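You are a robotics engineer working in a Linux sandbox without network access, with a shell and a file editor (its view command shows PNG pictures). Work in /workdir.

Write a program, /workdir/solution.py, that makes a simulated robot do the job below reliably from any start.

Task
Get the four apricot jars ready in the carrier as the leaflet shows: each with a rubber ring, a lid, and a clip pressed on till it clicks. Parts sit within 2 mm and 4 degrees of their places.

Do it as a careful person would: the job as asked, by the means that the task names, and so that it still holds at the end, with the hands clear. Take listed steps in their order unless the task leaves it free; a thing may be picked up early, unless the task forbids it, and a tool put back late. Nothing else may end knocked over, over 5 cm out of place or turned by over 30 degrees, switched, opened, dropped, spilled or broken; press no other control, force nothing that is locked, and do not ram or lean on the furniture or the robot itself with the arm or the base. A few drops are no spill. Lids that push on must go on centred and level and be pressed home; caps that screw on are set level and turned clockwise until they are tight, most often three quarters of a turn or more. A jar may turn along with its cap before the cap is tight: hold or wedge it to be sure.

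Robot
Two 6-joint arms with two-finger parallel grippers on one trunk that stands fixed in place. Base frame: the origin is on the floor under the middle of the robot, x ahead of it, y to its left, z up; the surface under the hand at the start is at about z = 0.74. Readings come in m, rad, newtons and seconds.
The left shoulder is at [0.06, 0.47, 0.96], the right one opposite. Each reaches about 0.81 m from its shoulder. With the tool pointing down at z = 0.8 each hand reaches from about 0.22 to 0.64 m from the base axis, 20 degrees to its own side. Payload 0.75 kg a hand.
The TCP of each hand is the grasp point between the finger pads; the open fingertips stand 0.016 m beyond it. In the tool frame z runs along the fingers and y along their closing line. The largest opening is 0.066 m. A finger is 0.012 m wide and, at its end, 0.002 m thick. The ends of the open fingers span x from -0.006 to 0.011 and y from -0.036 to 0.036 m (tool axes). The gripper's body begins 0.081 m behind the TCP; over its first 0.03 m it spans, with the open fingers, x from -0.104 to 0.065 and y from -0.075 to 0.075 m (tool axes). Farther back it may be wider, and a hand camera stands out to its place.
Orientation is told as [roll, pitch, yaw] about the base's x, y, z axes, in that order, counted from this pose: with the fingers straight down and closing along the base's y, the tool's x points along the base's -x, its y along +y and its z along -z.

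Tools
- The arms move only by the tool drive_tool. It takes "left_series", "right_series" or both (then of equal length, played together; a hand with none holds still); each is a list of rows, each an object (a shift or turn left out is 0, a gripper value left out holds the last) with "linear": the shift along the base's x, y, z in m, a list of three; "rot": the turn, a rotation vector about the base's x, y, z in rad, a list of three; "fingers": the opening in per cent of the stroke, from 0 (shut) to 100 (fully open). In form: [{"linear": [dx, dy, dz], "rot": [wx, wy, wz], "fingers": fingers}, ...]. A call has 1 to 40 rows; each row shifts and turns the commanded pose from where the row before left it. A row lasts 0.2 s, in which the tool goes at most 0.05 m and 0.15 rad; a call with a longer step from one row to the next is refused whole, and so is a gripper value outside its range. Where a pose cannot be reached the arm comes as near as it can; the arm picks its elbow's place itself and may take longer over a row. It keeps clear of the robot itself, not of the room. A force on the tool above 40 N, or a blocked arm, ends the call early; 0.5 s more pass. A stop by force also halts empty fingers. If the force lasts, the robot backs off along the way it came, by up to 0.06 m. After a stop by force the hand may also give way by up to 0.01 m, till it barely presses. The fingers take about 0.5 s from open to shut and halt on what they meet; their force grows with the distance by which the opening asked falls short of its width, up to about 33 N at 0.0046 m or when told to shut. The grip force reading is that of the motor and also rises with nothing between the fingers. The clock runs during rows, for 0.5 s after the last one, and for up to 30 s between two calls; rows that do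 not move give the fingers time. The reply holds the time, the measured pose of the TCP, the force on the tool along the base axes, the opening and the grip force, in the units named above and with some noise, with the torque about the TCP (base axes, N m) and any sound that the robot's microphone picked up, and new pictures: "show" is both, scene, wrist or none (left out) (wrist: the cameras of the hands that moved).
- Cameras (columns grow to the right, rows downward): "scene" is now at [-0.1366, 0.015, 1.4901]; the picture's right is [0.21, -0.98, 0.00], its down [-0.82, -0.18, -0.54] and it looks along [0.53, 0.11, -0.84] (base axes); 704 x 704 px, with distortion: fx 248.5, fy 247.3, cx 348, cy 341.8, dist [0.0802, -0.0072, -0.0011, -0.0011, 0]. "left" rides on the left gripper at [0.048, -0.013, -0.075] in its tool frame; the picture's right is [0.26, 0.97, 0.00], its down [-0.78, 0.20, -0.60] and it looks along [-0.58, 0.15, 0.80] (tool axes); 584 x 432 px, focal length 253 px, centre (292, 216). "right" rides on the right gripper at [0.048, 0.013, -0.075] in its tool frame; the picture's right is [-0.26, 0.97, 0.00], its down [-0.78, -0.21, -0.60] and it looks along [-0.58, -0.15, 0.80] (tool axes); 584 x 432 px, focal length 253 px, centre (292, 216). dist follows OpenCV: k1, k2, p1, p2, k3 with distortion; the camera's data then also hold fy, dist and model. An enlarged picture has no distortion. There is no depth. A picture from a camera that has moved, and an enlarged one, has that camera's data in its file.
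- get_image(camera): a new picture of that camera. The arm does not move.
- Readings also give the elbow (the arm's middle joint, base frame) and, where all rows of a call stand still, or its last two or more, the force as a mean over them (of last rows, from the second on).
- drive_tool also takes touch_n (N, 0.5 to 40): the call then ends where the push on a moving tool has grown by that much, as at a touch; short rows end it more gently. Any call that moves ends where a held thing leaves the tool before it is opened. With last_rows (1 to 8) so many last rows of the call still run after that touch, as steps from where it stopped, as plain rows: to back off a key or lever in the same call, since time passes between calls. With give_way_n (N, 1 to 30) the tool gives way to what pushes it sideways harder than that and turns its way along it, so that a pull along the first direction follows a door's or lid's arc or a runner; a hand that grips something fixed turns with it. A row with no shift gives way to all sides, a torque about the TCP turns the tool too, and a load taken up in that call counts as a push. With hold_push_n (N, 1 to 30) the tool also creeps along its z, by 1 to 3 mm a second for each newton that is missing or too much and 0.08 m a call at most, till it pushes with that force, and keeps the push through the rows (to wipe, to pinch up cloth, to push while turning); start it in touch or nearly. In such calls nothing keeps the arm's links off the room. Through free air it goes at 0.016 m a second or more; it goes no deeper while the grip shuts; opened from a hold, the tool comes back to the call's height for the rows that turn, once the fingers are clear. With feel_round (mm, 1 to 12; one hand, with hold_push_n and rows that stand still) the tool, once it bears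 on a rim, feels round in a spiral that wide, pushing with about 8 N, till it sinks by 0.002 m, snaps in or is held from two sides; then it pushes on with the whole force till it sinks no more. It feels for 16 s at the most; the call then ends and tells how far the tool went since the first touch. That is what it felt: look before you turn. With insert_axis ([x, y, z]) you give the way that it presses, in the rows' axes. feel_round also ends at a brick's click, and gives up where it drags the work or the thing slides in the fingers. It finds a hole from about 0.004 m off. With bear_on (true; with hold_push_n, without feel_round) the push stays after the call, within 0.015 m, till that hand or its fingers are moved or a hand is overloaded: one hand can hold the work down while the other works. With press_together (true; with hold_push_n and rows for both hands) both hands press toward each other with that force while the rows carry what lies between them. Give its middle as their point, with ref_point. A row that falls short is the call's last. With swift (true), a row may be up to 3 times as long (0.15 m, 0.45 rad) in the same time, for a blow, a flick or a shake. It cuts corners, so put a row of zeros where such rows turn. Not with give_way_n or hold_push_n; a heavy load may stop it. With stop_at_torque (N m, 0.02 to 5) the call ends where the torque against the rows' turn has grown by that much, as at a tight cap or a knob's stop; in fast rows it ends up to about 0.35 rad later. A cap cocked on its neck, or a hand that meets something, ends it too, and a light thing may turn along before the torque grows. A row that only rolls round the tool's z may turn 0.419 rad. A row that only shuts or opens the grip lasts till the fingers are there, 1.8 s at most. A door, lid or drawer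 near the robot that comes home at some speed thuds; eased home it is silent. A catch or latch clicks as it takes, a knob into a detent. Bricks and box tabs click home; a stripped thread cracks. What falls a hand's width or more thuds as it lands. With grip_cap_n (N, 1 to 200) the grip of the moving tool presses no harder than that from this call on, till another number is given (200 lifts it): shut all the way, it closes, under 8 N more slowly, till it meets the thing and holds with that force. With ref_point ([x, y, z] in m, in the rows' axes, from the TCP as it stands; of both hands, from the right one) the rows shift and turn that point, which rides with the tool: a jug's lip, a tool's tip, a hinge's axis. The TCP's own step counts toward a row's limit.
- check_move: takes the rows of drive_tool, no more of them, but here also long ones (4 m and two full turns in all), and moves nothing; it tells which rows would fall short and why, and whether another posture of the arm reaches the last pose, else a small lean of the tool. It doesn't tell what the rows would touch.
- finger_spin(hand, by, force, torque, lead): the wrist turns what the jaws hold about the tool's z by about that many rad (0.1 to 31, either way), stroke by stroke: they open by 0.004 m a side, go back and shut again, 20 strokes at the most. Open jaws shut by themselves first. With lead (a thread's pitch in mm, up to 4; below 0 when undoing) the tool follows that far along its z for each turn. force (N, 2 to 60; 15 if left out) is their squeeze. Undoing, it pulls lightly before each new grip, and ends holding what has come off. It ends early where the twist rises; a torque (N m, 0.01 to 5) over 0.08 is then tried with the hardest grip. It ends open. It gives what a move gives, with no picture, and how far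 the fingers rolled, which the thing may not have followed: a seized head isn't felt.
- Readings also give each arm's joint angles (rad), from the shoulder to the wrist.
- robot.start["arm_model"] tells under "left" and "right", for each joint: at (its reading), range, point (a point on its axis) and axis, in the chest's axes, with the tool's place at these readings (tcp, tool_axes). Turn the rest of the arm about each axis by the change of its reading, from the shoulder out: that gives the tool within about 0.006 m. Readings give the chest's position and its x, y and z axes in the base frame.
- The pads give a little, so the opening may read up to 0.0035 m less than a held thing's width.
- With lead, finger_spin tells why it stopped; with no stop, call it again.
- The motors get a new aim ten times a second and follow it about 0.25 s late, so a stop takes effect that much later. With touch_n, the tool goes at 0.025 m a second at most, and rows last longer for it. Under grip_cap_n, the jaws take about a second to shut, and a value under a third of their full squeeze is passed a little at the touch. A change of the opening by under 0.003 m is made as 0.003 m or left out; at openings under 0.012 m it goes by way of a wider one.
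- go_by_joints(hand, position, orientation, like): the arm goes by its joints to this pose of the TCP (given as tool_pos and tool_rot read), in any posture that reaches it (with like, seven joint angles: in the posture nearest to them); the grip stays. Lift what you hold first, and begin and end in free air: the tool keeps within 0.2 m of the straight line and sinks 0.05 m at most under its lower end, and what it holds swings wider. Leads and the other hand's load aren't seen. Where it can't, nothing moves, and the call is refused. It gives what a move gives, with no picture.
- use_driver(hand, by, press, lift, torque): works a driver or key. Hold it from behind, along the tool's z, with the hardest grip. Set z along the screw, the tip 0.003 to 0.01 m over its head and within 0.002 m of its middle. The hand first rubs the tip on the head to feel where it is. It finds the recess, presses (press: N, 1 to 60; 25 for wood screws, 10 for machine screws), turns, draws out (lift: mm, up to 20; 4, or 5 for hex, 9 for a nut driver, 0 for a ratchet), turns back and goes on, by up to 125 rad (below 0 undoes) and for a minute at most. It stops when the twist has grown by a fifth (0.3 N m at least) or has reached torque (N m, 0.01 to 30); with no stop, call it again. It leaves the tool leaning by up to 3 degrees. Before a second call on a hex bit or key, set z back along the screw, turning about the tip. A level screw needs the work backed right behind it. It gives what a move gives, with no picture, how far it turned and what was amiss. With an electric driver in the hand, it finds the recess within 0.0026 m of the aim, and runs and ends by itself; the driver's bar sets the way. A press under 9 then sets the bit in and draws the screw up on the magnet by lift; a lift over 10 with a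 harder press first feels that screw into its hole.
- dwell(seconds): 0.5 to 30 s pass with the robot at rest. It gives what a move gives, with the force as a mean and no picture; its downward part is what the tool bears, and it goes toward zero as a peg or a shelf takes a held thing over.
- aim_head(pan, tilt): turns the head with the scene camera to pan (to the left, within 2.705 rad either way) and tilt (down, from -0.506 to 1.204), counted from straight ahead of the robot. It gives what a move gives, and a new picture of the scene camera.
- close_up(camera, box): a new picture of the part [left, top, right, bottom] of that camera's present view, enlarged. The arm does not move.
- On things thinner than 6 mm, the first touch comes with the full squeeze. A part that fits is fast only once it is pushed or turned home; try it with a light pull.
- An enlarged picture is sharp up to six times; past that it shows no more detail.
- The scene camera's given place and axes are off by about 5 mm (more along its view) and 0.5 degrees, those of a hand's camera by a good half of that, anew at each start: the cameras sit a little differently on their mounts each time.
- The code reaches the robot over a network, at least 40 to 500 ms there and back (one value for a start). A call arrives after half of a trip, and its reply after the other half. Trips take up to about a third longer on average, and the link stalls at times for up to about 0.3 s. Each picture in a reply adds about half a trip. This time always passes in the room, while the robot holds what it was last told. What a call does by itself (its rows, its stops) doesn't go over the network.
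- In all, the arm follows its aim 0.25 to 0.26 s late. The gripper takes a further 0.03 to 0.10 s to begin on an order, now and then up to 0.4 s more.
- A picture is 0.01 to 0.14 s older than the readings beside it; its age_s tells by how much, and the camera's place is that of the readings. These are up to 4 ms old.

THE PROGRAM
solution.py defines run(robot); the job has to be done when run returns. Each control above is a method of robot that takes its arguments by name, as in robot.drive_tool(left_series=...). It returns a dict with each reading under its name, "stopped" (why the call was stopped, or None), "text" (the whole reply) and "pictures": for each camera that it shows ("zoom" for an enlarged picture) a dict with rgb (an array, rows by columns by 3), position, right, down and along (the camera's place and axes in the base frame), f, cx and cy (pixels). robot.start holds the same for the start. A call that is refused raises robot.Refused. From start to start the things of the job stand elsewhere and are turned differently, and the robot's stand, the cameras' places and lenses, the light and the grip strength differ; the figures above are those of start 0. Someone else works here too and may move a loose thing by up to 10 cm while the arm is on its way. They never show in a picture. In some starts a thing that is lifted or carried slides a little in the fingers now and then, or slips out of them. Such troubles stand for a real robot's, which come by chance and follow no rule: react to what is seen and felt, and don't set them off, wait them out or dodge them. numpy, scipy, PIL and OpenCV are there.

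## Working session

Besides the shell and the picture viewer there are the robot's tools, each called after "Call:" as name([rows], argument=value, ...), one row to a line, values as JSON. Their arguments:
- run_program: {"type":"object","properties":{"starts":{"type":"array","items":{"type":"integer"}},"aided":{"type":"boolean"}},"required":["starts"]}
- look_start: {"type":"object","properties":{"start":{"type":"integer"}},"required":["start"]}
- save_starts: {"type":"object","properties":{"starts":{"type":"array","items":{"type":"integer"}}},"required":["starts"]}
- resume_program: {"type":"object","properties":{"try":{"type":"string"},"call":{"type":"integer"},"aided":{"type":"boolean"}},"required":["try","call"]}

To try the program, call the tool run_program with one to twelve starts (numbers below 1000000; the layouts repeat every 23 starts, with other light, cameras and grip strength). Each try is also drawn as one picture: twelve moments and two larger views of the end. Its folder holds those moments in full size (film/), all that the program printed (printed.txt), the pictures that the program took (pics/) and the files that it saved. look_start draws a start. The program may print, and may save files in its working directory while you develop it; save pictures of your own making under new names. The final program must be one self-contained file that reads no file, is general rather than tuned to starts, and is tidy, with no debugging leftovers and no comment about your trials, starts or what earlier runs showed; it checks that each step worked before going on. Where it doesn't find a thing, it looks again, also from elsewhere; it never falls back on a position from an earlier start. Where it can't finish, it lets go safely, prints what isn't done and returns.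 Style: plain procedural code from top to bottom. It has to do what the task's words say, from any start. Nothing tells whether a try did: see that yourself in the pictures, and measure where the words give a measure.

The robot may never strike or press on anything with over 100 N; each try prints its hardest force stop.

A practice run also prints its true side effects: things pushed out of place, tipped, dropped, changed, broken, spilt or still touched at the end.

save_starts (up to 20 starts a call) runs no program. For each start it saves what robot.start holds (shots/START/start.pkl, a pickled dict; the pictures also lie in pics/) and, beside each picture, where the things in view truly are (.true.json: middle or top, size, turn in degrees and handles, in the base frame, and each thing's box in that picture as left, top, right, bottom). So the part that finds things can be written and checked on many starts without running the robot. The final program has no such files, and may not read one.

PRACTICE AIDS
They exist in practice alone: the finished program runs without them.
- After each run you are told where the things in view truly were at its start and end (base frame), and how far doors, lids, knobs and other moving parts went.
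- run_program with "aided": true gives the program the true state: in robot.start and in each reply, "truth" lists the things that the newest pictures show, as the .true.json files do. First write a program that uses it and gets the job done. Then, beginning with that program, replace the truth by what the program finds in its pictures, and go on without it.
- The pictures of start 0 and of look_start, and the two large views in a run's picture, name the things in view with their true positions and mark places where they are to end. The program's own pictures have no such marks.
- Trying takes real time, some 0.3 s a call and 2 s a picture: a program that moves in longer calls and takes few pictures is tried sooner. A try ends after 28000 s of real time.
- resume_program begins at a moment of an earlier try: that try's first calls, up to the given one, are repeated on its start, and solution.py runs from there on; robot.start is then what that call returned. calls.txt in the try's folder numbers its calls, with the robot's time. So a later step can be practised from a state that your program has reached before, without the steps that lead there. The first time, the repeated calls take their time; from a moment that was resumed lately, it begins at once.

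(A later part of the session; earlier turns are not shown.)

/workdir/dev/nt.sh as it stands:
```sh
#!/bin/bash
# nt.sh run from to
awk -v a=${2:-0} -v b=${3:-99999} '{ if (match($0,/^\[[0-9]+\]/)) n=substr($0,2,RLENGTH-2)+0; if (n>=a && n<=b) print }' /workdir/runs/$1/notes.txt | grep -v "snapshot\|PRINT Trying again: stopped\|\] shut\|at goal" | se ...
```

```bash
cd /workdir; cat src/i_work.py
```

```text
# ---------------------------------------------------------------- measuring from close by

# How far a held part may be from its planned hold, along and about the tool's axes (in mm and mrad): for the
# search, and for the fit, where the edges weigh more than they are worth. A ring swings about its pinched wall.
STIFF_SEARCH = (1.5, 0.8, 1.5, 10, 20, 10)
GIVES = {"jar": (STIFF_SEARCH, (0.5, 0.3, 0.3, 3, 6, 3)), "ring": ((1, 1, 1, 80, 80, 80), (0.3, 0.3, 0.1, 100, 100, 100)),
         "lid": (STIFF_SEARCH, (3, 1, 3, 20, 40, 20)), "clip": (STIFF_SEARCH, (3, 1, 3, 20, 40, 20))}


def look_at(s, arm, point, size, subject=None, then=None, elsewhere=False):
    """A close view from a hand's camera of what lies within a distance of a point."""
    q, gaze = looking_postures(s, arm, point[None], 0.075 + 2 * size + np.array([0, 0.04, 0.09]), 0.01)
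    if not len(q):
        raise Mishap("the %s arm cannot look there" % arm["hand"])
    eyes = (tool_at(arm, q) @ mount(arm))[:, :3, 3]
    marks = point + 0.6 * min(size, 0.04) * spokes(6)
    rays = marks[:, None] + np.linspace(0.2, 1, 14)[:, None] * (eyes[:, None, None] - marks[:, None])
    blocked = (rays[..., 2] < relief_of(s, subject)[cells_of(rays)][..., 0]).any(2).mean(1)
    costs = (posture_costs(q) + 8 * blocked + 25 * (gaze[:, 2] + 0.87) ** 2 + 10 * np.linalg.norm(eyes - point, axis=1)
             + 0.15 * np.abs(q - (arm["q"] if then is None else then)).sum(1))
    if elsewhere:
        costs += 10 * (gaze @ unit(point - (tool_now(arm) @ mount(arm))[:3, 3]) > np.cos(25 * DEG))
    travel(s, arm, q[costs.argmin()], STROKE)
    return hand_view(s, arm, around(point, size + 0.012))


def measured(view, kind, guesses, slack):
    """The pose near one of some guesses that suits a view best, and its merit.

    A round part that seems to lie nearly level is taken as level, unless that suits the view less well.
    """
    pose = max((refined(view, kind, guess, slack) for guess in guesses), key=lambda pose: merit(view, kind, pose))
    best, axis = merit(view, kind, pose), pose[:3, 2]
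    true_axis = unit(axis * ([0, 0, 1] if abs(axis[2]) > 0.7 else [1, 1, 0]))
    if kind != "clip" and axis @ true_axis > np.cos(6 * DEG):
        level = nudged(pose, np.r_[0, 0, 0, np.cross(axis, true_axis)])
        level = fit_pose([view], KINDS[kind]["shape"], level, [0.003] * 3 + [1e-4, 1e-4, 0.05], (5, 3, 2, 1.5, 1.5))[0]
        if merit(view, kind, level) > best - 0.04:
            return level, max(best, merit(view, kind, level))
    return pose, best


def close_look(s, arm, thing, then=None):
    """Measures a thing from close by, trying other ways for it to lie as well; False if two views do not show it."""
    kind, centre = thing["kind"], centre_of(thing)
    for elsewhere in (False, True):
        view = screened(s, look_at(s, arm, centre, KINDS[kind]["size"] + 0.004, thing, then, elsewhere), thing)
        pose, quality = measured(view, kind, [thing["pose"]], 1)
        if thing["pocket"] is None or quality < KINDS[kind]["least merit"]:
            cell = max(2, round(0.0013 * pixels_per_metre(view, centre)))
            others = sweep(view, kind, body_of(thing)[:, 2].min(), around(centre, 0.014), cell)
            others = [other for other in others if overlap(thing, {"kind": kind, "pose": other})]
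            pose, quality = measured(view, kind, [pose, thing["pose"]] + others[:6], 1.5)
        note("see", kind, "%.2f" % quality, "moved", mm(centre_of(dict(thing, pose=pose)) - centre), vs(s, dict(thing, pose=pose)), shot(view, kind, pose))
        if quality > 0.45:
            thing["pose"] = pose
            return True
    return False


def still_there(s, arm, thing):
    """Measures a thing once more from the hand over it. It is taken to lie as before, unless the view says otherwise."""
    kind = thing["kind"]
    view = screened(s, hand_view(s, arm, around(centre_of(thing), KINDS[kind]["size"] + 0.004)), thing)
    kept, (turned, quality) = refined(view, kind, thing["pose"], 0.8, 0.01), measured(view, kind, [thing["pose"]], 1)
    pose = turned if quality > max(0.55, merit(view, kind, kept) + 0.07) else kept
    note("hover", kind, "%.2f/%.2f" % (merit(view, kind, kept), quality), "moved", mm(centre_of(dict(thing, pose=pose)) - centre_of(thing)), vs(s, dict(thing, pose=pose)), shot(view, kind, pose))
    if merit(view, kind, pose) < 0.34:
        return False
    thing["pose"] = pose
    return True


def fit_held(view, kind, hold):
    """The hold that suits a view best, if the part has only moved between the pads as its kind does in a firm grip."""
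    model, (search, give) = KINDS[kind], np.array(GIVES[kind]) / 1000
    view, pivot = dict(view, pose=inv(view["tool"]) @ view["pose"]), carry(inv(hold), PAD)[0]
    centre, start = carry(hold, model["centre"])[0], hold @ shift(*pivot)
    view, cell = cropped(view, centre, model["size"] + 0.014), max(2, round(0.0013 * pixels_per_metre(view, centre)))

    def shape(eye):
        return model["shape"](eye + pivot) - np.r_[pivot, np.zeros(8)]

    found = search_pose(view, shape, start, PAD, search, sorted({cell, (cell + 1) // 2, 2, 1})[::-1])
    return fit_pose([view], shape, found, give, (3, 2, 2, 1.5, 1.5), start)[0] @ shift(*-pivot)


def measure_hold(s, arm, view):
    """Measures how the hand holds its load, which may have slid; False if the view does not show it."""
    kind, guess = arm["load"]["kind"], view["tool"] @ arm["hold"]
    kept = view["tool"] @ fit_held(view, kind, arm["hold"])
    slid = max((refined(view, kind, guess, slack) for slack in (0.7, 2, 4)), key=lambda pose: merit(view, kind, pose))
    pose = slid if merit(view, kind, slid) > merit(view, kind, kept) + 0.13 else kept
    note("hold", kind, "%.2f/%.2f" % (merit(view, kind, kept), merit(view, kind, slid)), mm(gap(arm["hold"], inv(view["tool"]) @ pose)), vs(s, dict(arm["load"], pose=pose)), shot(view, kind, pose))
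    if merit(view, kind, pose) < 0.33:
        return False
    arm["hold"], arm["load"]["pose"] = inv(view["tool"]) @ pose, pose
    return True


def seat_offset(s, view, kind, pocket):
    """How far a close view shows the part that is to bear a new one from where it is known to be."""
    base = seated(s, KINDS[kind]["bases"][-1], pocket)
    pose, _, share, hits = fit_seated(screened(s, view, base), base["kind"], base["pose"])
    note("base", base["kind"], "%.2f" % share, hits, mm(pose[:3, 3] - base["pose"][:3, 3]), vs(s, dict(base, pose=pose)), shot(view, "base " + base["kind"], pose))
    if kind == "clip" and hits >= 20 and share < 0.55 - 0.08 * s["tries"][kind, pocket]:
        raise Mishap("the lid is not seen under the clip")
    return (pose - base["pose"])[:3, 3] * (hits >= 30 and share > 0.45)


def search_around(s, kind):
    """Looks over the table with the hands' cameras until a missing part of a kind is found."""
    x, y = grid((-0.2, -0.07, 0.06, 0.19), np.arange(-0.4, 0.5, 0.16))
    points = carry(s["board"], np.c_[x, y, 0 * x])
    for point in sorted(points, key=lambda point: np.linalg.norm(point - s["last seen"])):
        arm = s["left" if point[1] > 0 else "right"]
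        use_only(s, arm)
        view = look_at(s, arm, point, 0.11)
        view = hiding(view, [carry(s["leaflet"], LEAFLET_CORNERS)] + [body_of(thing)[::9] for thing in s["things"]])
        known = len(s["things"])
        discover(s, view, kind, around(point, 0.13), 3)
        if len(s["things"]) > known:
            return


def use_only(s, arm):
    for hand in HANDS:
        if s[hand] is not arm:
            park(s, s[hand])


# ---------------------------------------------------------------- taking and setting down

CAUGHT = 0.0035


def gripping(arm):
    """Whether the opening fits the load. A clip's leg is too thin to tell."""
    return -0.0045 < arm["opening"] - arm["grip"]["width"] < 0.004


def hover_over(plan):
    """The planned tool pose, lifted until the fingertips are just above the thing."""
    tips = carry(plan["tool"], hand_body(plan["grip"]["opening"])[:16])
    return lifted(plan["tool"], body_of(plan["thing"])[:, 2].max() + 0.005 - tips[:, 2].min())


def grasp(s, plan):
    """Comes down around a thing and shuts the fingers on it."""
    arm, thing, grip = plan["arm"], plan["thing"], plan["grip"]
    model, hold = KINDS[thing["kind"]], inv(grip["tool"])
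    depth = 0.0005 if thing["kind"] == "ring" else 0
    if not (land(s, arm, hover_over(plan), PAD, 0.001, 0.002) and land(s, arm, lifted(plan["tool"], -depth), PAD, 0.0008, 0.0011)):
        raise Mishap("the fingers do not come down around the " + thing["kind"])
    set_fingers(s, arm, 0)
    note("shut", last(arm), mm(gap(plan["tool"], tool_now(arm))))
    arm.update(load=thing, hold=hold, origin=thing["pose"], grip=grip, goal=plan["goal"],
               push=-model["weight"], push_at=carry(hold, model["centre"])[0])
    if not gripping(arm):
        let_go(s, arm)
        raise Mishap("the fingers missed the " + thing["kind"])


def let_go(s, arm):
    relax(s, arm)
    set_fingers(s, arm, arm["grip"]["opening"])
    arm["load"] = None
    withdraw(s, arm)


def reach_for(s, plan):
    """Brings the open hand over a thing. Should the plan fail, the next one is to take a different grip."""
    if plan["choice"]:
        hand, grip, version = plan["choice"]
        plan["thing"]["failed"][hand, grip] += 1
        plan["thing"]["failed"][hand, :, version] += 1
    use_only(s, plan["arm"])
    approach(s, plan["arm"], hover_over(plan), plan["grip"]["opening"])


def pick(s, plan):
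    """Makes sure that a thing is still there, takes it with the planned grip and lifts it clear."""
    arm, thing = plan["arm"], plan["thing"]
    relative = inv(thing["pose"]) @ plan["tool"]
    reach_for(s, plan)
    if not still_there(s, arm, thing):
        raise Mishap("the %s is no longer there" % thing["kind"])
    if apart(plan["tool"], thing["pose"] @ relative) > 0.006:
        raise Mishap("the %s has moved" % thing["kind"])
    grasp(s, dict(plan, tool=thing["pose"] @ relative))
    haul(s, arm)
    withdraw(s, arm)


def way_down(s, arm, relief, goal, pocket):
    """The best poses by which the load can come to a goal, and what speaks against them."""
    kind = arm["load"]["kind"]
    versions = (levelled(kind, goal) @ SPINS[kind])[:, None]
    ways = shift(0, 0, [0.02, 0.008, 0.001]) @ versions if pocket is None else versions @ WAYS_ON[kind]
    costs = tool_costs(arm, relief, shift(0, 0, 0.002) @ ways[:, -1] @ inv(arm["hold"]), arm["grip"]["opening"], burden(arm))
    return ways[costs.argmin()], costs.min()


def line_up(s, arm, goal, pocket):
    """Carries the load over its goal, measures both there, and gives the tool's poses on the way down."""
    thing, relief = arm["load"], relief_of(s, arm["load"])
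    model, on_jar = KINDS[thing["kind"]], pocket is not None and thing["kind"] != "jar"
    for _ in range(3):
        way, cost = way_down(s, arm, relief, goal, pocket)
        if np.isinf(cost):
            raise Mishap("the %s cannot be set down there as it is held" % thing["kind"])
        approach(s, arm, way[0] @ inv(arm["hold"]))
        points = [around(carry(way[0], model["centre"])[0], model["size"] + 0.004)] + [around(goal[:3, 3], 0.038)] * on_jar
        hold, view = arm["hold"], hand_view(s, arm, np.vstack(points))
        if not (gripping(arm) and measure_hold(s, arm, view)):
            raise Mishap("the %s is not seen in the hand" % thing["kind"])
        if apart(hold, arm["hold"]) < 0.006:
            break
    if on_jar:
        view = hiding(view, [body_of(thing)[::9]] * (thing["kind"] != "ring"))
        way = shift(*seat_offset(s, view, thing["kind"], pocket)) @ way
    tools = way @ inv(arm["hold"])
    tools[-1, 2, 3] += np.clip(0.001 - clearance(relief, tools[-1:], hand_body(arm["grip"]["opening"]))[0, 0], 0, 0.004)
    return tools


def put_on_record(thing, pose, pocket):
    thing.update({"pose": pose, "pocket": pocket, "least merit": KINDS[thing["kind"]]["least merit"]})


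def deliver(s, arm, goal, pocket):
    """Sets the load down at a goal: its seat in a pocket, or a place on the table."""
    thing, tools = arm["load"], line_up(s, arm, goal, pocket)
    snaps = pocket is not None and thing["kind"] == "clip"
    steps = tools[:-1] if snaps else tools
    for count, tool in enumerate(steps, 1):
        across, upright = (0.0005, 0.001) if count == len(steps) and pocket is not None else (0.001, 0.002)
        if not land(s, arm, tool, arm["hold"][:3, 3], across, upright):
            raise Mishap("the %s does not go into its place" % thing["kind"])
    note("at goal", mm(carry(tool_now(arm), arm["hold"][:3, 3])[0] - carry(tool, arm["hold"][:3, 3])[0]), last(arm))
    if snaps:
        thing["clicked"] = snap_on(s, arm, *tools[-2:])
    put_on_record(thing, goal.copy(), pocket)
    let_go(s, arm)


def press_home(s, arm, tool, point, most):
    """Presses down with a point of the tool's frame, harder and harder, until a clip clicks.

    Gives how far over its place the point has stayed; the press is given up at once if that is far.
    """
    arm["push_at"], s["heard"] = point, ""
    glide(s, arm, tool)
    for force in range(2, most + 1, 3):
        arm["push"] = force
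        try:
            drive(s, arm, aims_for(arm, [joints_for(arm, shift(0, 0, -0.003) @ tool)]), 0.2)
        except Mishap:
            break
        note("press", force, mm(carry(tool_now(arm), point)[0] - carry(tool, point)[0]), last(arm), quiet="snap" not in s["heard"] and 2 < force < most - 2)
        if "snap" in s["heard"] or (carry(tool_now(arm), point) - carry(tool, point))[0, 2] > CAUGHT:
            break
    height = (carry(tool_now(arm), point) - carry(tool, point))[0, 2]
    relax(s, arm)
    return height


def snap_on(s, arm, over, down):
    """Presses the held clip onto its jar; True if it clicks. Where a hook catches on the lid, it goes a little aside."""
    point, along = arm["hold"][:3, 3], (down @ arm["hold"])[:3, 0]
    for aside in (0, 0.0009, -0.0009, 0.0018, -0.0018):
        if aside and not land(s, arm, shift(*aside * along) @ over, point, 0.0005, 0.0015):
            break
        if press_home(s, arm, shift(*aside * along) @ down, point, 23) < CAUGHT or "snap" in s["heard"]:
            return "snap" in s["heard"]
    raise Mishap("the clip does not pass over the lid")


def press_again(s, clip):
    """Presses a clip that is on its jar, but has not clicked, with the tips of the shut fingers in its valley."""
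    versions = clip["pose"] @ spin(2, np.array([70, 80, 90, 100, 110, 250, 260, 270, 280, 290]) * DEG)
    tools = versions[:, None] @ np.array([tip_grip(0.002 * Z, tilt) for tilt in LEANS])
    arm, tool = easiest(s, tools.reshape(-1, 4, 4), 0)
    tip = carry(inv(tool), clip["pose"][:3, 3] + 0.002 * Z)[0]
    approach(s, arm, lifted(tool, 0.014), 0)
    if land(s, arm, lifted(tool, 0.005), tip, 0.0007, 0.0015):
        press_home(s, arm, tool, tip, 44)
        clip["clicked"] = "snap" in s["heard"]
    withdraw(s, arm)


def recentre(s, pocket, top, twist=0.0):
    """Shifts a jar, with all that is on it, to the middle of its pocket, and turns it back by an angle.

    If a ring or a lid is on top, the grip also pushes that to the middle of the jar. Gives the arm that did it.
    """
    jar = seated(s, "jar", pocket)
    plan = plan_pinch(s, jar, top) if top["kind"] in ("ring", "lid") else plan_hop(s, [jar], pocket)
    if plan is None:
        raise Mishap("no grip reaches the jar in its pocket")
    arm, middle = plan["arm"], seat_pose(s, "jar", pocket)[:3, 3]
    reach_for(s, plan)
    grasp(s, plan)
    tool = tool_now(arm)
    base = jar["pose"][:3, 3] - tool[:3, 1] * carry(inv(tool), centre_of(jar))[0, 1]
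    goal = shift(*middle + 0.001 * Z) @ spin(2, -twist) @ shift(*-base) @ tool
    note("recentre", top["kind"], pocket, mm(middle - base), "twist %.1f" % (twist / DEG), arm["hand"], "tilt %.0f" % (np.arccos(-tool[2, 2]) / DEG), "closing", np.round(tool[:2, 1], 2), "offset", mm((centre_of(top) - centre_of(jar))[:2]), last(arm))
    try:
        land(s, arm, goal, carry(inv(tool), base)[0], 0.0004, 0.0012)
        shift_stack(s, pocket, middle - jar["pose"][:3, 3])
    finally:
        let_go(s, arm)
    jar["failed"] *= 0.3
    return arm


def put_back(s, arm):
    """Sets the load down where it came from or, where it is held too differently for that, on the table."""
    thing, relief = arm["load"], relief_of(s, arm["load"])
    arm["push"] = -burden(arm)
    haul(s, arm)
    withdraw(s, arm)
    way, cost = way_down(s, arm, relief, arm["origin"], None)
    if np.isinf(cost):
        goals = stopovers(s, relief, thing["kind"], tool_now(arm) @ arm["hold"])
        way, cost = min([(way, cost)] + [way_down(s, arm, relief, goal, None) for goal in goals], key=lambda pair: pair[1])
    tools = way @ inv(arm["hold"])
    approach(s, arm, tools[0])
    glide(s, arm, tools[-1])
    thing["pose"] = way[-1]
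    let_go(s, arm)


def recover(s):
    """Empties the hands after a mishap, and parks them by a high way, since things may have moved.

    A part that was lost over its goal is first looked for there.
    """
    for arm in (s[hand] for hand in HANDS if s[hand]["load"] is not None):
        set_fingers(s, arm, 0)
        if gripping(arm):
            put_back(s, arm)
        else:
            s["last seen"], arm["load"]["pose"] = tool_now(arm)[:3, 3], arm["goal"]
            if np.hypot(*(s["last seen"] - centre_of(arm["load"]))[:2]) > 0.05:
                forget(s, arm["load"])
            arm.update(load=None, push=0.0)
    for hand in HANDS:
        s[hand]["trim"] = np.zeros(6)
        park(s, s[hand], s["board"][2, 3] + 0.115)


# ---------------------------------------------------------------- the job

MOST_STEPS, MOST_TRIES = 160, 16


def nearer_arm(s, thing):
    return s["left" if centre_of(thing)[1] > 0 else "right"]


def loose_parts(s, kind):
    return [thing for thing in of_kind(s, kind) if thing["pocket"] is None]


def next_part(s, kind, pocket):
    """The handiest loose part of a kind, measured from close by. One that lies over the pocket comes first."""
    if not loose_parts(s, kind):
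        s["mirages"] = []
        s["tries"][kind, pocket] += MOST_TRIES // 4
        search_around(s, kind)
    loose = loose_parts(s, kind)
    if not loose:
        raise Mishap("no %s is found" % kind)
    loose = [thing for thing in loose if over_pocket(s, thing, pocket)] or loose
    plan = plan_hop(s, loose, pocket)
    thing = plan["thing"] if plan else loose[s["tries"][kind, pocket] % len(loose)]
    arm = plan["arm"] if plan else nearer_arm(s, thing)
    use_only(s, arm)
    s["last seen"] = centre_of(thing)
    if not close_look(s, arm, thing, plan and joints_for(arm, plan["tool"])):
        forget(s, thing)
        s["mirages"].append(thing)
        raise Mishap("the %s is not where it seemed to be" % kind)
    return thing


def off_seat(s, thing, pocket):
    """How far a part is from its seat sideways and in height, how much it tilts, and how much a clip is turned."""
    miss = inv(seat_pose(s, thing["kind"], pocket)) @ thing["pose"]
    twist = np.arctan(miss[1, 0] / miss[0, 0]) if thing["kind"] == "clip" else 0.0
    return np.hypot(*miss[:2, 3]), abs(miss[2, 3]), np.arccos(np.clip(miss[2, 2], -1, 1)), twist


def sits(s, thing, pocket):
    return (np.array(off_seat(s, thing, pocket)[:3]) < [0.005, 0.003, 4.5 * DEG]).all()


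def lies_askew(s, thing, pocket):
    """Whether a ring or a lid is so near its seat that a pinch can bring it there."""
    return thing["kind"] in ("ring", "lid") and (np.array(off_seat(s, thing, pocket)[:3]) < [0.01, 0.013, 25 * DEG]).all()


def inspect(s, arm, thing):
    """Makes sure from close by that a part sits on its seat."""
    kind = thing["kind"]
    if not (close_look(s, arm, thing) or thing["clicked"]):
        forget(s, thing)
        raise Mishap("the %s is not where it was put" % kind)
    note("inspect", kind, mm(off_seat(s, thing, thing["pocket"])[:2]), "%.1f" % (off_seat(s, thing, thing["pocket"])[2] / DEG), "TRUE", true_seat(s, kind, thing["pocket"]))
    if not (thing["clicked"] or sits(s, thing, thing["pocket"])):
        thing["pocket"] = None
        raise Mishap("the %s does not sit right" % kind)


def bring(s, kind, pocket):
    """Brings a part of a kind to its seat in a pocket, or to a place on the table on the way there."""
    thing = next_part(s, kind, pocket)
    if kind != "clip" and sits(s, thing, pocket):
        return put_on_record(thing, thing["pose"], pocket)
    if lies_askew(s, thing, pocket) and s["tries"][kind, pocket] % 4:
        arm = recentre(s, pocket, thing)
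        put_on_record(thing, seat_pose(s, kind, pocket), pocket)
    else:
        plan = plan_hop(s, [thing], pocket)
        if plan is None:
            raise Mishap("no grip reaches the " + kind)
        arm = plan["arm"]
        note("PLAN", kind, pocket, where(s, thing), arm["hand"], *plan["choice"][1:], "tilt %.0f cost %.1f" % (np.arccos(-plan["tool"][2, 2]) / DEG, plan["cost"]), "seat" if plan["pocket"] is not None else where(s, dict(thing, pose=plan["goal"])))
        pick(s, plan)
        deliver(s, arm, plan["goal"], plan["pocket"])
        thing["failed"] *= 0
    if thing["pocket"] is not None and not thing["clicked"]:
        inspect(s, arm, thing)


def mend(s, pocket):
    """Sets right what the last survey showed to be amiss in a pocket; False if there is nothing.

    The limits are tight at first, and widen with each try, so that a part is not moved to and fro for ever.
    """
    jar, top = stack_on(s, pocket)[0], stack_on(s, pocket)[-1]
    kind, (across, _, _, twist) = top["kind"], off_seat(s, top, pocket)
    mends = s["mends"][kind, pocket]
    allowed = 0.0013 + 0.0001 * mends + (0.0004 if kind in ("jar", "ring") else 0)
    astray = max(across, np.hypot(*(top["pose"] - seat_pose(s, "jar", pocket))[:2, 3]) - 0.0003) * (kind == "lid")
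    if mends >= MOST_TRIES:
        return False
    s["mends"][kind, pocket] += 1
    if top["merit"] <= top["least merit"]:
        inspect(s, nearer_arm(s, top), top)
        top["least merit"] = min(KINDS[kind]["least merit"], 0.85 * top["merit"])
    elif kind == "clip" and not top["clicked"] and across < 0.0018 and mends % 3 < 2:
        press_again(s, top)
    elif kind == "clip" and not top["clicked"]:
        top["pocket"] = None
        bring(s, kind, pocket)
    elif max(astray, off_seat(s, jar, pocket)[0] * (kind != "lid")) > allowed or abs(twist) > (2.2 + 0.2 * mends) * DEG:
        recentre(s, pocket, top, twist)
    else:
        s["mends"][kind, pocket] = mends
        return False
    return True


def take_step(s):
    """Looks at how things stand and does what comes next: jars, rings, lids, clips. False if nothing is left to do."""
    use_only(s, None)
    survey(s)
    for hand in HANDS:
        if s[hand]["doubt"] > CALIBRATED:
            s["tries"][hand] += 1
            calibrate(s, s[hand], 10 + 4 * s["tries"][hand])
            return s[hand]["doubt"] == CALIBRATED or s["tries"][hand] < 5
    if any(mend(s, pocket) for pocket in open_stacks(s)):
        return True
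    for layer, kind in enumerate(KINDS):
        for pocket in range(len(POCKETS)):
            if len(stack_on(s, pocket)) == layer and s["tries"][kind, pocket] < MOST_TRIES:
                s["tries"][kind, pocket] += 1
                bring(s, kind, pocket)
                return True
    return False


def work(s):
    """Takes step after step. After a mishap the hands are emptied first; if even that fails time after time, it ends."""
    setbacks = 0
    for _ in range(MOST_STEPS):
        try:
            if setbacks:
                recover(s)
                setbacks = 0
            note(snapshot(s), quiet=True)
            if not take_step(s):
                return
        except Mishap as mishap:
            print("Setback:", mishap)
            setbacks += 1
            if setbacks > 6:
                return


def abandon(s, arm):
    """Lowers the load until it touches something, lets it go there and lifts the hand."""
    series = arm["hand"] + "_series"
    command(s, "drive_tool", touch_n=8, **{series: [{"linear": [0, 0, -0.01]}] * 30})
    set_fingers(s, arm, arm["grip"]["opening"])
    command(s, "drive_tool", **{series: [{"linear": [0, 0, 0.02]}] * 6})


def shortcomings(s):
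    found = []
    for pocket, name in enumerate(POCKET_NAMES):
        for kind in KINDS:
            part = seated(s, kind, pocket)
            if part is None:
                found.append("the %s pocket has no %s" % (name, kind))
            elif kind == "clip" and not part["clicked"]:
                found.append("the %s clip has not clicked" % name)
            elif off_seat(s, part, pocket)[0] > 0.002 or abs(off_seat(s, part, pocket)[3]) > 4 * DEG:
                found.append("the %s %s is off its place" % (name, kind))
    return found


def run(robot):
    start = robot.start
    s = {"robot": robot, "heard": "", "things": [], "mirages": [], "tries": Counter(), "mends": Counter(),
         "scene": new_view(start["pictures"]["scene"], stated_pose(start["pictures"]["scene"]))}
    s.update({hand: new_arm(start, hand) for hand in HANDS})
    take_readings(s, start)
    try:
        for hand in HANDS:
            regain_aim(s, s[hand])
            move(s, s[hand], [park_joints(hand)])
        find_board(s)
        work(s)
        for hand in HANDS:
            if s[hand]["load"] is not None:
                abandon(s, s[hand])
    except Mishap as mishap:
        print("Stopped:", mishap)
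    left = shortcomings(s)
    print("Not done: " + "; ".join(left) if left else "All four jars are ready in the carrier.")
```

Call:
resume_program(try="036_start35", call=361, aided=true)

```text
start 35: the program ran to its end; ended at 1075 s after 153 calls; force stops 0; side effects: none; picture: runs/037_start35/film.png
truly, at the start (base frame, m): jar carrier middle [0.54, 0.075, 0.764], turned -90.0 degrees; apricot jar middle [0.666, 0.343, 0.798], turned 99.0 degrees; rubber ring middle [0.645, -0.09, 0.761], turned -90.0 degrees; tin lid middle [0.645, -0.255, 0.754], turned -90.0 degrees; apricot jar middle [0.62, 0.431, 0.798], turned -123.0 degrees; rubber ring middle [0.645, -0.165, 0.761], turned -90.0 degrees; tin lid middle [0.573, -0.255, 0.754], turned -90.0 degrees; apricot jar middle [0.525, 0.275, 0.798], turned -90.0 degrees; rubber ring middle [0.573, -0.09, 0.761], turned -90.0 degrees; tin lid middle [0.497, -0.255, 0.754], turned -90.0 degrees; apricot jar middle [0.525, 0.365, 0.798], turned -90.0 degrees; rubber ring middle [0.573, -0.165, 0.761], turned -90.0 degrees; tin lid middle [0.497, -0.175, 0.754], turned -90.0 degrees; spring clip middle [0.553, 0.459, 0.754], turned -86.0 degrees; spring clip middle [0.4, 0.342, 0.751], turned -67.0 degrees; spring clip middle [0.492, 0.441, 0.755], turned 35.0 degrees
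truly, at the end (base frame, m): jar carrier middle [0.54, 0.075, 0.764], turned -90.0 degrees; apricot jar middle [0.585, 0.12, 0.806], turned 159.0 degrees; rubber ring middle [0.496, 0.12, 0.847], turned -29.0 degrees; tin lid middle [0.645, -0.255, 0.754], turned -90.0 degrees; apricot jar middle [0.585, 0.03, 0.806], turned -139.0 degrees; rubber ring middle [0.495, 0.031, 0.847], turned -106.0 degrees; tin lid middle [0.584, 0.029, 0.854], turned 0.0 degrees; apricot jar middle [0.496, 0.12, 0.806], turned 90.0 degrees; rubber ring middle [0.586, 0.12, 0.847], turned 16.0 degrees; tin lid middle [0.497, -0.255, 0.754], turned -90.0 degrees; apricot jar middle [0.494, 0.031, 0.806], turned -15.0 degrees; rubber ring middle [0.585, 0.029, 0.847], turned -150.0 degrees; tin lid middle [0.497, -0.175, 0.754], turned -90.0 degrees; spring clip middle [0.553, 0.459, 0.754], turned -86.0 degrees; spring clip middle [0.4, 0.342, 0.751], turned -67.0 degrees; spring clip middle [0.492, 0.441, 0.755], turned 35.0 degrees
(0.0, '036_start35', 361, 6)
LEFT: ['the far right pocket has no clip', 'the far left pocket has no lid', 'the far left pocket has no clip', 'the near right pocket has no lid', 'the near right pocket has no clip', 'the near left pocket has no lid', 'the near left pocket has no clip'] mends 3 tries 14
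calls 514 pictures 34 real 1056 s cpu 12 s rss 216 MB
```

```bash
cd /workdir; W=190 bash dev/nt.sh 037_start35 0 2000 | head -80; cat dev/full.py
```

```text
[364] SEAT ring 0 0.85 (1.1 -0.2) tw 0.0 jar (-0.1 1.0) TRUE (1.0 1.0 0.4) tilt 0 yaw -150 jar (1.0 1.0 0.0)
[364] SEAT jar 2 0.69 (-1.0 1.2) tw 0.0 jar (-1.0 1.2) TRUE (-1.0 1.0 0.0) tilt 0 yaw -15 jar (-1.0 1.0 0.0)
[364] SEAT jar 3 0.74 (0.6 -0.0) tw 0.0 jar (0.6 -0.0) TRUE (1.0 0.0 0.0) tilt 0 yaw 90 jar (1.0 0.0 0.0)
[367] see ring 0.66 moved (-0.3 0.5 0.2) err (-0.1 0.2 -0.1) tilt 11/12 
[376] recentre ring 1 (1.1 0.4 0.0) twist 0.0 left tilt 28 closing [-0.97 -0.26] offset (-1.9 -0.7) F [ 8. -4.  2.] open 53.9
[384] see ring 0.59 moved (0.7 0.8 5.2) err (0.0 0.9 4.8) tilt 11/0 
[384] inspect ring (1.1 5.2) 10.5 TRUE (1.0 0.0 0.4) tilt 0 yaw 16
[384] PRINT Setback: the ring does not sit right
[391] see ring 0.64 moved (-0.2 -0.9 -5.2) err (-0.2 0.1 -0.4) tilt 0/0 
[395] SEAT ring 1 0.87 (1.1 0.3) tw 0.0 jar (-0.4 -0.1) TRUE (1.0 0.0 0.4) tilt 0 yaw 16 jar (-0.0 0.0 0.0)
[398] see ring 0.87 moved (-1.2 0.3 0.7) err (-0.1 0.3 -0.7) tilt 0/0 
[398] PLAN ring 2 @105,-240,11 t0 right 13 16 tilt 30 cost 0.3 seat
[401] hover ring 0.73/0.71 moved (0.1 0.0 0.3) err (-0.0 0.3 -0.5) tilt 0/0 
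[408] hold ring 0.64/0.63 (-0.5 0.3 -0.5 19.5 -3.4 -24.9) err (-0.4 -0.1 -0.3) tilt 6/6 
[408] base jar 0.74 116 (-0.5 -0.0 -0.1) err (-0.1 0.2 -0.1) tilt 0/0 
[417] landed 1.7 (-0.0 0.8 0.9)
[422] see ring 0.70 moved (-0.3 -0.6 0.8) err (-0.9 -0.4 0.4) tilt 0/0 
[422] inspect ring (0.7 0.8) 0.0 TRUE (-0.0 1.0 0.4) tilt 0 yaw -106
[426] SEAT ring 2 0.76 (1.0 -0.2) tw 0.0 jar (-1.1 1.2) TRUE (-0.0 1.0 0.4) tilt 0 yaw -106 jar (-1.0 1.0 0.0)
[429] see ring 0.88 moved (-1.1 -0.0 1.2) err (0.1 0.1 -0.6) tilt 0/0 
[429] PLAN ring 3 @105,-165,11 t0 right 20 9 tilt 53 cost 1.3 seat
[432] hover ring 0.64/0.66 moved (-0.0 0.3 0.2) err (0.1 0.4 -0.4) tilt 1/0 
[440] hold ring 0.60/0.58 (1.1 0.3 -4.4 -177.9 -23.8 -30.8) err (0.2 0.4 -1.1) tilt 3/3 
[443] hold ring 0.60/0.61 (0.2 -0.1 -0.2 -7.3 1.2 -4.7) err (-0.4 0.5 0.0) tilt 8/8 
[443] base jar 0.52 79 (-0.4 -0.2 -0.2) err (-0.4 -0.1 -0.2) tilt 0/0 
[459] see ring 0.73 moved (0.4 0.4 -0.3) err (0.3 0.5 -0.7) tilt 0/0 
[459] inspect ring (0.5 0.3) 0.0 TRUE (1.0 0.0 0.4) tilt 0 yaw -29
[463] SEAT ring 3 0.72 (0.9 0.4) tw 0.0 jar (0.8 -0.1) TRUE (1.0 0.0 0.4) tilt 0 yaw -29 jar (1.0 0.0 0.0)
[472] recentre ring 0 (-1.0 -0.9 -0.0) twist 0.0 left tilt 43 closing [0.5  0.86] offset (-0.7 -1.4) F [-3.  3.  1.] open 54.2
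[480] landed 2.0 (-0.2 -0.5 -0.9)
[487] SEAT ring 0 0.84 (1.0 -0.1) tw 0.0 jar (-0.6 -0.3) TRUE (-0.0 -1.0 0.4) tilt 0 yaw -150 jar (-0.0 0.0 0.0)
[490] see lid 0.89 moved (-0.4 0.1 0.4) err (-0.1 0.4 0.4) tilt 0/0 
[490] PLAN lid 0 @33,-330,5 t0 right 9 18 tilt 48 cost 1.4 seat
[493] hover lid 0.75/0.76 moved (0.3 -0.2 -0.2) err (0.1 0.2 0.1) tilt 0/0 
[500] hold lid 0.74/0.73 (-0.4 0.4 -0.0 -2.7 0.1 2.4) err (0.6 0.5 -0.4) tilt 1/1 
[500] base jar 0.58 76 (-0.3 -0.2 -0.2) err (-0.5 -0.5 -0.2) tilt 0/0 
[514] see lid 0.93 moved (-0.6 -0.0 0.0) err (0.2 0.8 0.2) tilt 0/0 
[514] inspect lid (0.6 0.0) 0.0 TRUE (-1.0 -1.0 -0.2) tilt 0 yaw 0
def whole(s):
    work(s)
    _print("LEFT:", shortcomings(s), "mends", sum(s["mends"].values()), "tries", sum(s["tries"].values()))
```

Call:
resume_program(try="036_start42", call=604, aided=true)

```text
start 42: the program ran to its end; ended at 1722 s after 125 calls; force stops 1, the hardest at 40 N; side effects: none; picture: runs/038_start42/film.png
truly, at the start (base frame, m): jar carrier middle [0.54, 0.125, 0.764], turned -90.0 degrees; apricot jar middle [0.615, 0.325, 0.798], turned -90.0 degrees; rubber ring middle [0.645, -0.04, 0.761], turned -90.0 degrees; tin lid middle [0.648, -0.195, 0.754], turned 158.0 degrees; apricot jar middle [0.599, 0.586, 0.769], turned 173.0 degrees; rubber ring middle [0.645, -0.115, 0.761], turned -90.0 degrees; tin lid middle [0.573, -0.205, 0.754], turned -90.0 degrees; apricot jar middle [0.766, 0.42, 0.768], turned 83.0 degrees; rubber ring middle [0.573, -0.04, 0.761], turned -90.0 degrees; tin lid middle [0.472, -0.268, 0.752], turned -83.0 degrees; apricot jar middle [0.512, 0.331, 0.798], turned 155.0 degrees; rubber ring middle [0.573, -0.115, 0.761], turned -90.0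 degrees; tin lid middle [0.412, -0.095, 0.752], turned 27.0 degrees; spring clip middle [0.426, 0.32, 0.755], turned 74.0 degrees; spring clip middle [0.407, 0.377, 0.76], turned 17.0 degrees; spring clip middle [0.415, 0.475, 0.753], turned -157.0 degrees
truly, at the end (base frame, m): jar carrier middle [0.539, 0.125, 0.764], turned -90.0 degrees; apricot jar middle [0.582, 0.081, 0.806], turned -147.0 degrees; rubber ring middle [0.493, 0.17, 0.847], turned -135.0 degrees; tin lid middle [0.646, -0.196, 0.754], turned 158.0 degrees; apricot jar middle [0.494, 0.08, 0.806], turned 102.0 degrees; tin lid middle [0.493, 0.08, 0.854], turned 10.0 degrees; apricot jar middle [0.493, 0.17, 0.806], turned 25.0 degrees; rubber ring middle [0.583, 0.17, 0.847], turned -130.0 degrees; tin lid middle [0.583, 0.17, 0.854], turned -60.0 degrees; apricot jar middle [0.583, 0.17, 0.806], turned -99.0 degrees; tin lid middle [0.582, 0.081, 0.854], turned 42.0 degrees; spring clip middle [0.426, 0.32, 0.755], turned 74.0 degrees; spring clip middle [0.407, 0.377, 0.76], turned 17.0 degrees; spring clip middle [0.415, 0.475, 0.753], turned -157.0 degrees; spring clip middle [0.345, 0.163, 0.746], turned 172.0 degrees; bottling board middle [0.554, 0.125, 0.756], turned -90.0 degrees
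(0.0, '036_start42', 604, 5)
LEFT: ['the far right pocket has no clip', 'the far left pocket has no clip', 'the near right pocket has no clip', 'the near left pocket has no lid', 'the near left pocket has no clip'] mends 4 tries 21
calls 729 pictures 21 real 1770 s cpu 8 s rss 213 MB
```

```bash
cd /workdir; W=190 bash dev/nt.sh 038_start42 0 2000 | head -80; ls runs/038_start42/pics | head -30
```

```text
[607] SEAT lid 0 0.90 (-0.9 -0.8) tw 0.0 jar (-1.4 -0.2) TRUE (-3.0 -1.0 -0.2) tilt 0 yaw 42 jar (-2.0 0.0 0.0)
[607] SEAT lid 2 0.89 (-0.5 -0.8) tw 0.0 jar (-1.4 -0.3) TRUE (-2.0 0.0 -0.2) tilt 0 yaw 10 jar (-1.0 0.0 0.0)
[607] SEAT ring 3 0.72 (0.3 0.1) tw 0.0 jar (-0.9 -1.0) TRUE (-1.0 0.0 0.4) tilt 0 yaw -135 jar (-1.0 0.0 0.0)
[614] recentre lid 0 (1.1 -0.1 0.0) twist 0.0 left tilt 30 closing [0.71 0.71] offset (-0.9 -0.8) F [ 3. -2. -0.] open 53.6
[624] SEAT lid 0 0.88 (-1.2 0.6) tw 0.0 jar (-0.0 -0.0) TRUE (-2.0 1.0 -0.2) tilt 0 yaw 42 jar (-2.0 1.0 0.0)
[633] recentre lid 2 (1.0 -0.3 -0.0) twist 0.0 left tilt 12 closing [0.51 0.86] offset (-0.4 -0.8) F [-2.  2. -0.] open 54.4
[640] landed 1.8 (0.5 -0.3 -0.7)
[650] see lid 0.79 moved (-0.4 -4.0 -2.8) err (-0.1 0.3 -0.7) tilt 9/9 
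[660] recentre lid 1 (1.0 1.5 0.0) twist 0.0 left tilt 15 closing [ 0.01 -1.  ] offset (-0.3 -6.0) F [ 3. -1. -1.] open 56.0
[667] landed 1.8 (-0.2 0.2 0.1)
[672] see lid 0.85 moved (-4.3 -4.1 2.5) err (-0.1 0.5 -0.3) tilt 14/14 
[672] inspect lid (4.7 2.7) 14.1 TRUE (-4.0 -4.0 2.8) tilt 14 yaw -40
[672] PRINT Setback: the lid does not sit right
[679] see lid 0.83 moved (-0.3 -0.4 -0.1) err (-0.4 0.1 -0.3) tilt 14/14 
[679] PLAN lid 1 @41,41,107 t14 left 2 16 tilt 28 cost 0.8 seat
[682] hover lid 0.71/0.79 moved (1.0 0.2 2.3) err (0.6 0.3 1.9) tilt 11/14 
[691] hold lid 0.71/0.70 (0.2 -0.9 1.2 -2.3 -7.4 -0.8) err (1.1 0.4 0.8) tilt 1/4 
[691] base jar 0.50 8 (0.9 3.4 0.0) err (-0.0 2.8 -0.0) tilt 0/0 
[702] landed 2.1 (0.5 -0.3 2.0)
[707] see lid 0.75 moved (-0.6 -1.3 0.2) err (0.5 0.2 0.4) tilt 0/0 
[707] inspect lid (1.4 0.2) 0.0 TRUE (-1.0 -1.0 -0.2) tilt 0 yaw -60
[711] SEAT lid 1 0.88 (-0.8 -1.6) tw 0.0 jar (-0.0 0.0) TRUE (-1.0 -1.0 -0.2) tilt 0 yaw -60 jar (-0.0 -1.0 0.0)
[719] recentre lid 1 (0.4 0.6 0.0) twist 0.0 left tilt 22 closing [0.5  0.87] offset (-0.8 -1.6) F [-0.  0.  0.] open 54.4
[726] landed 1.8 (-0.6 0.0 1.0)
662_zoom.json
662_zoom.png
663_zoom.json
663_zoom.png
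664_zoom.json
664_zoom.png
679_zoom.json
679_zoom.png
680_zoom.json
680_zoom.png
681_zoom.json
681_zoom.png
703_zoom.json
703_zoom.png
704_zoom.json
704_zoom.png
705_zoom.json
705_zoom.png
708_zoom.json
708_zoom.png
731_zoom.json
731_zoom.png
733_zoom.json
733_zoom.png
734_zoom.json
734_zoom.png
735_zoom.json
735_zoom.png
738_zoom.json
738_zoom.png
```

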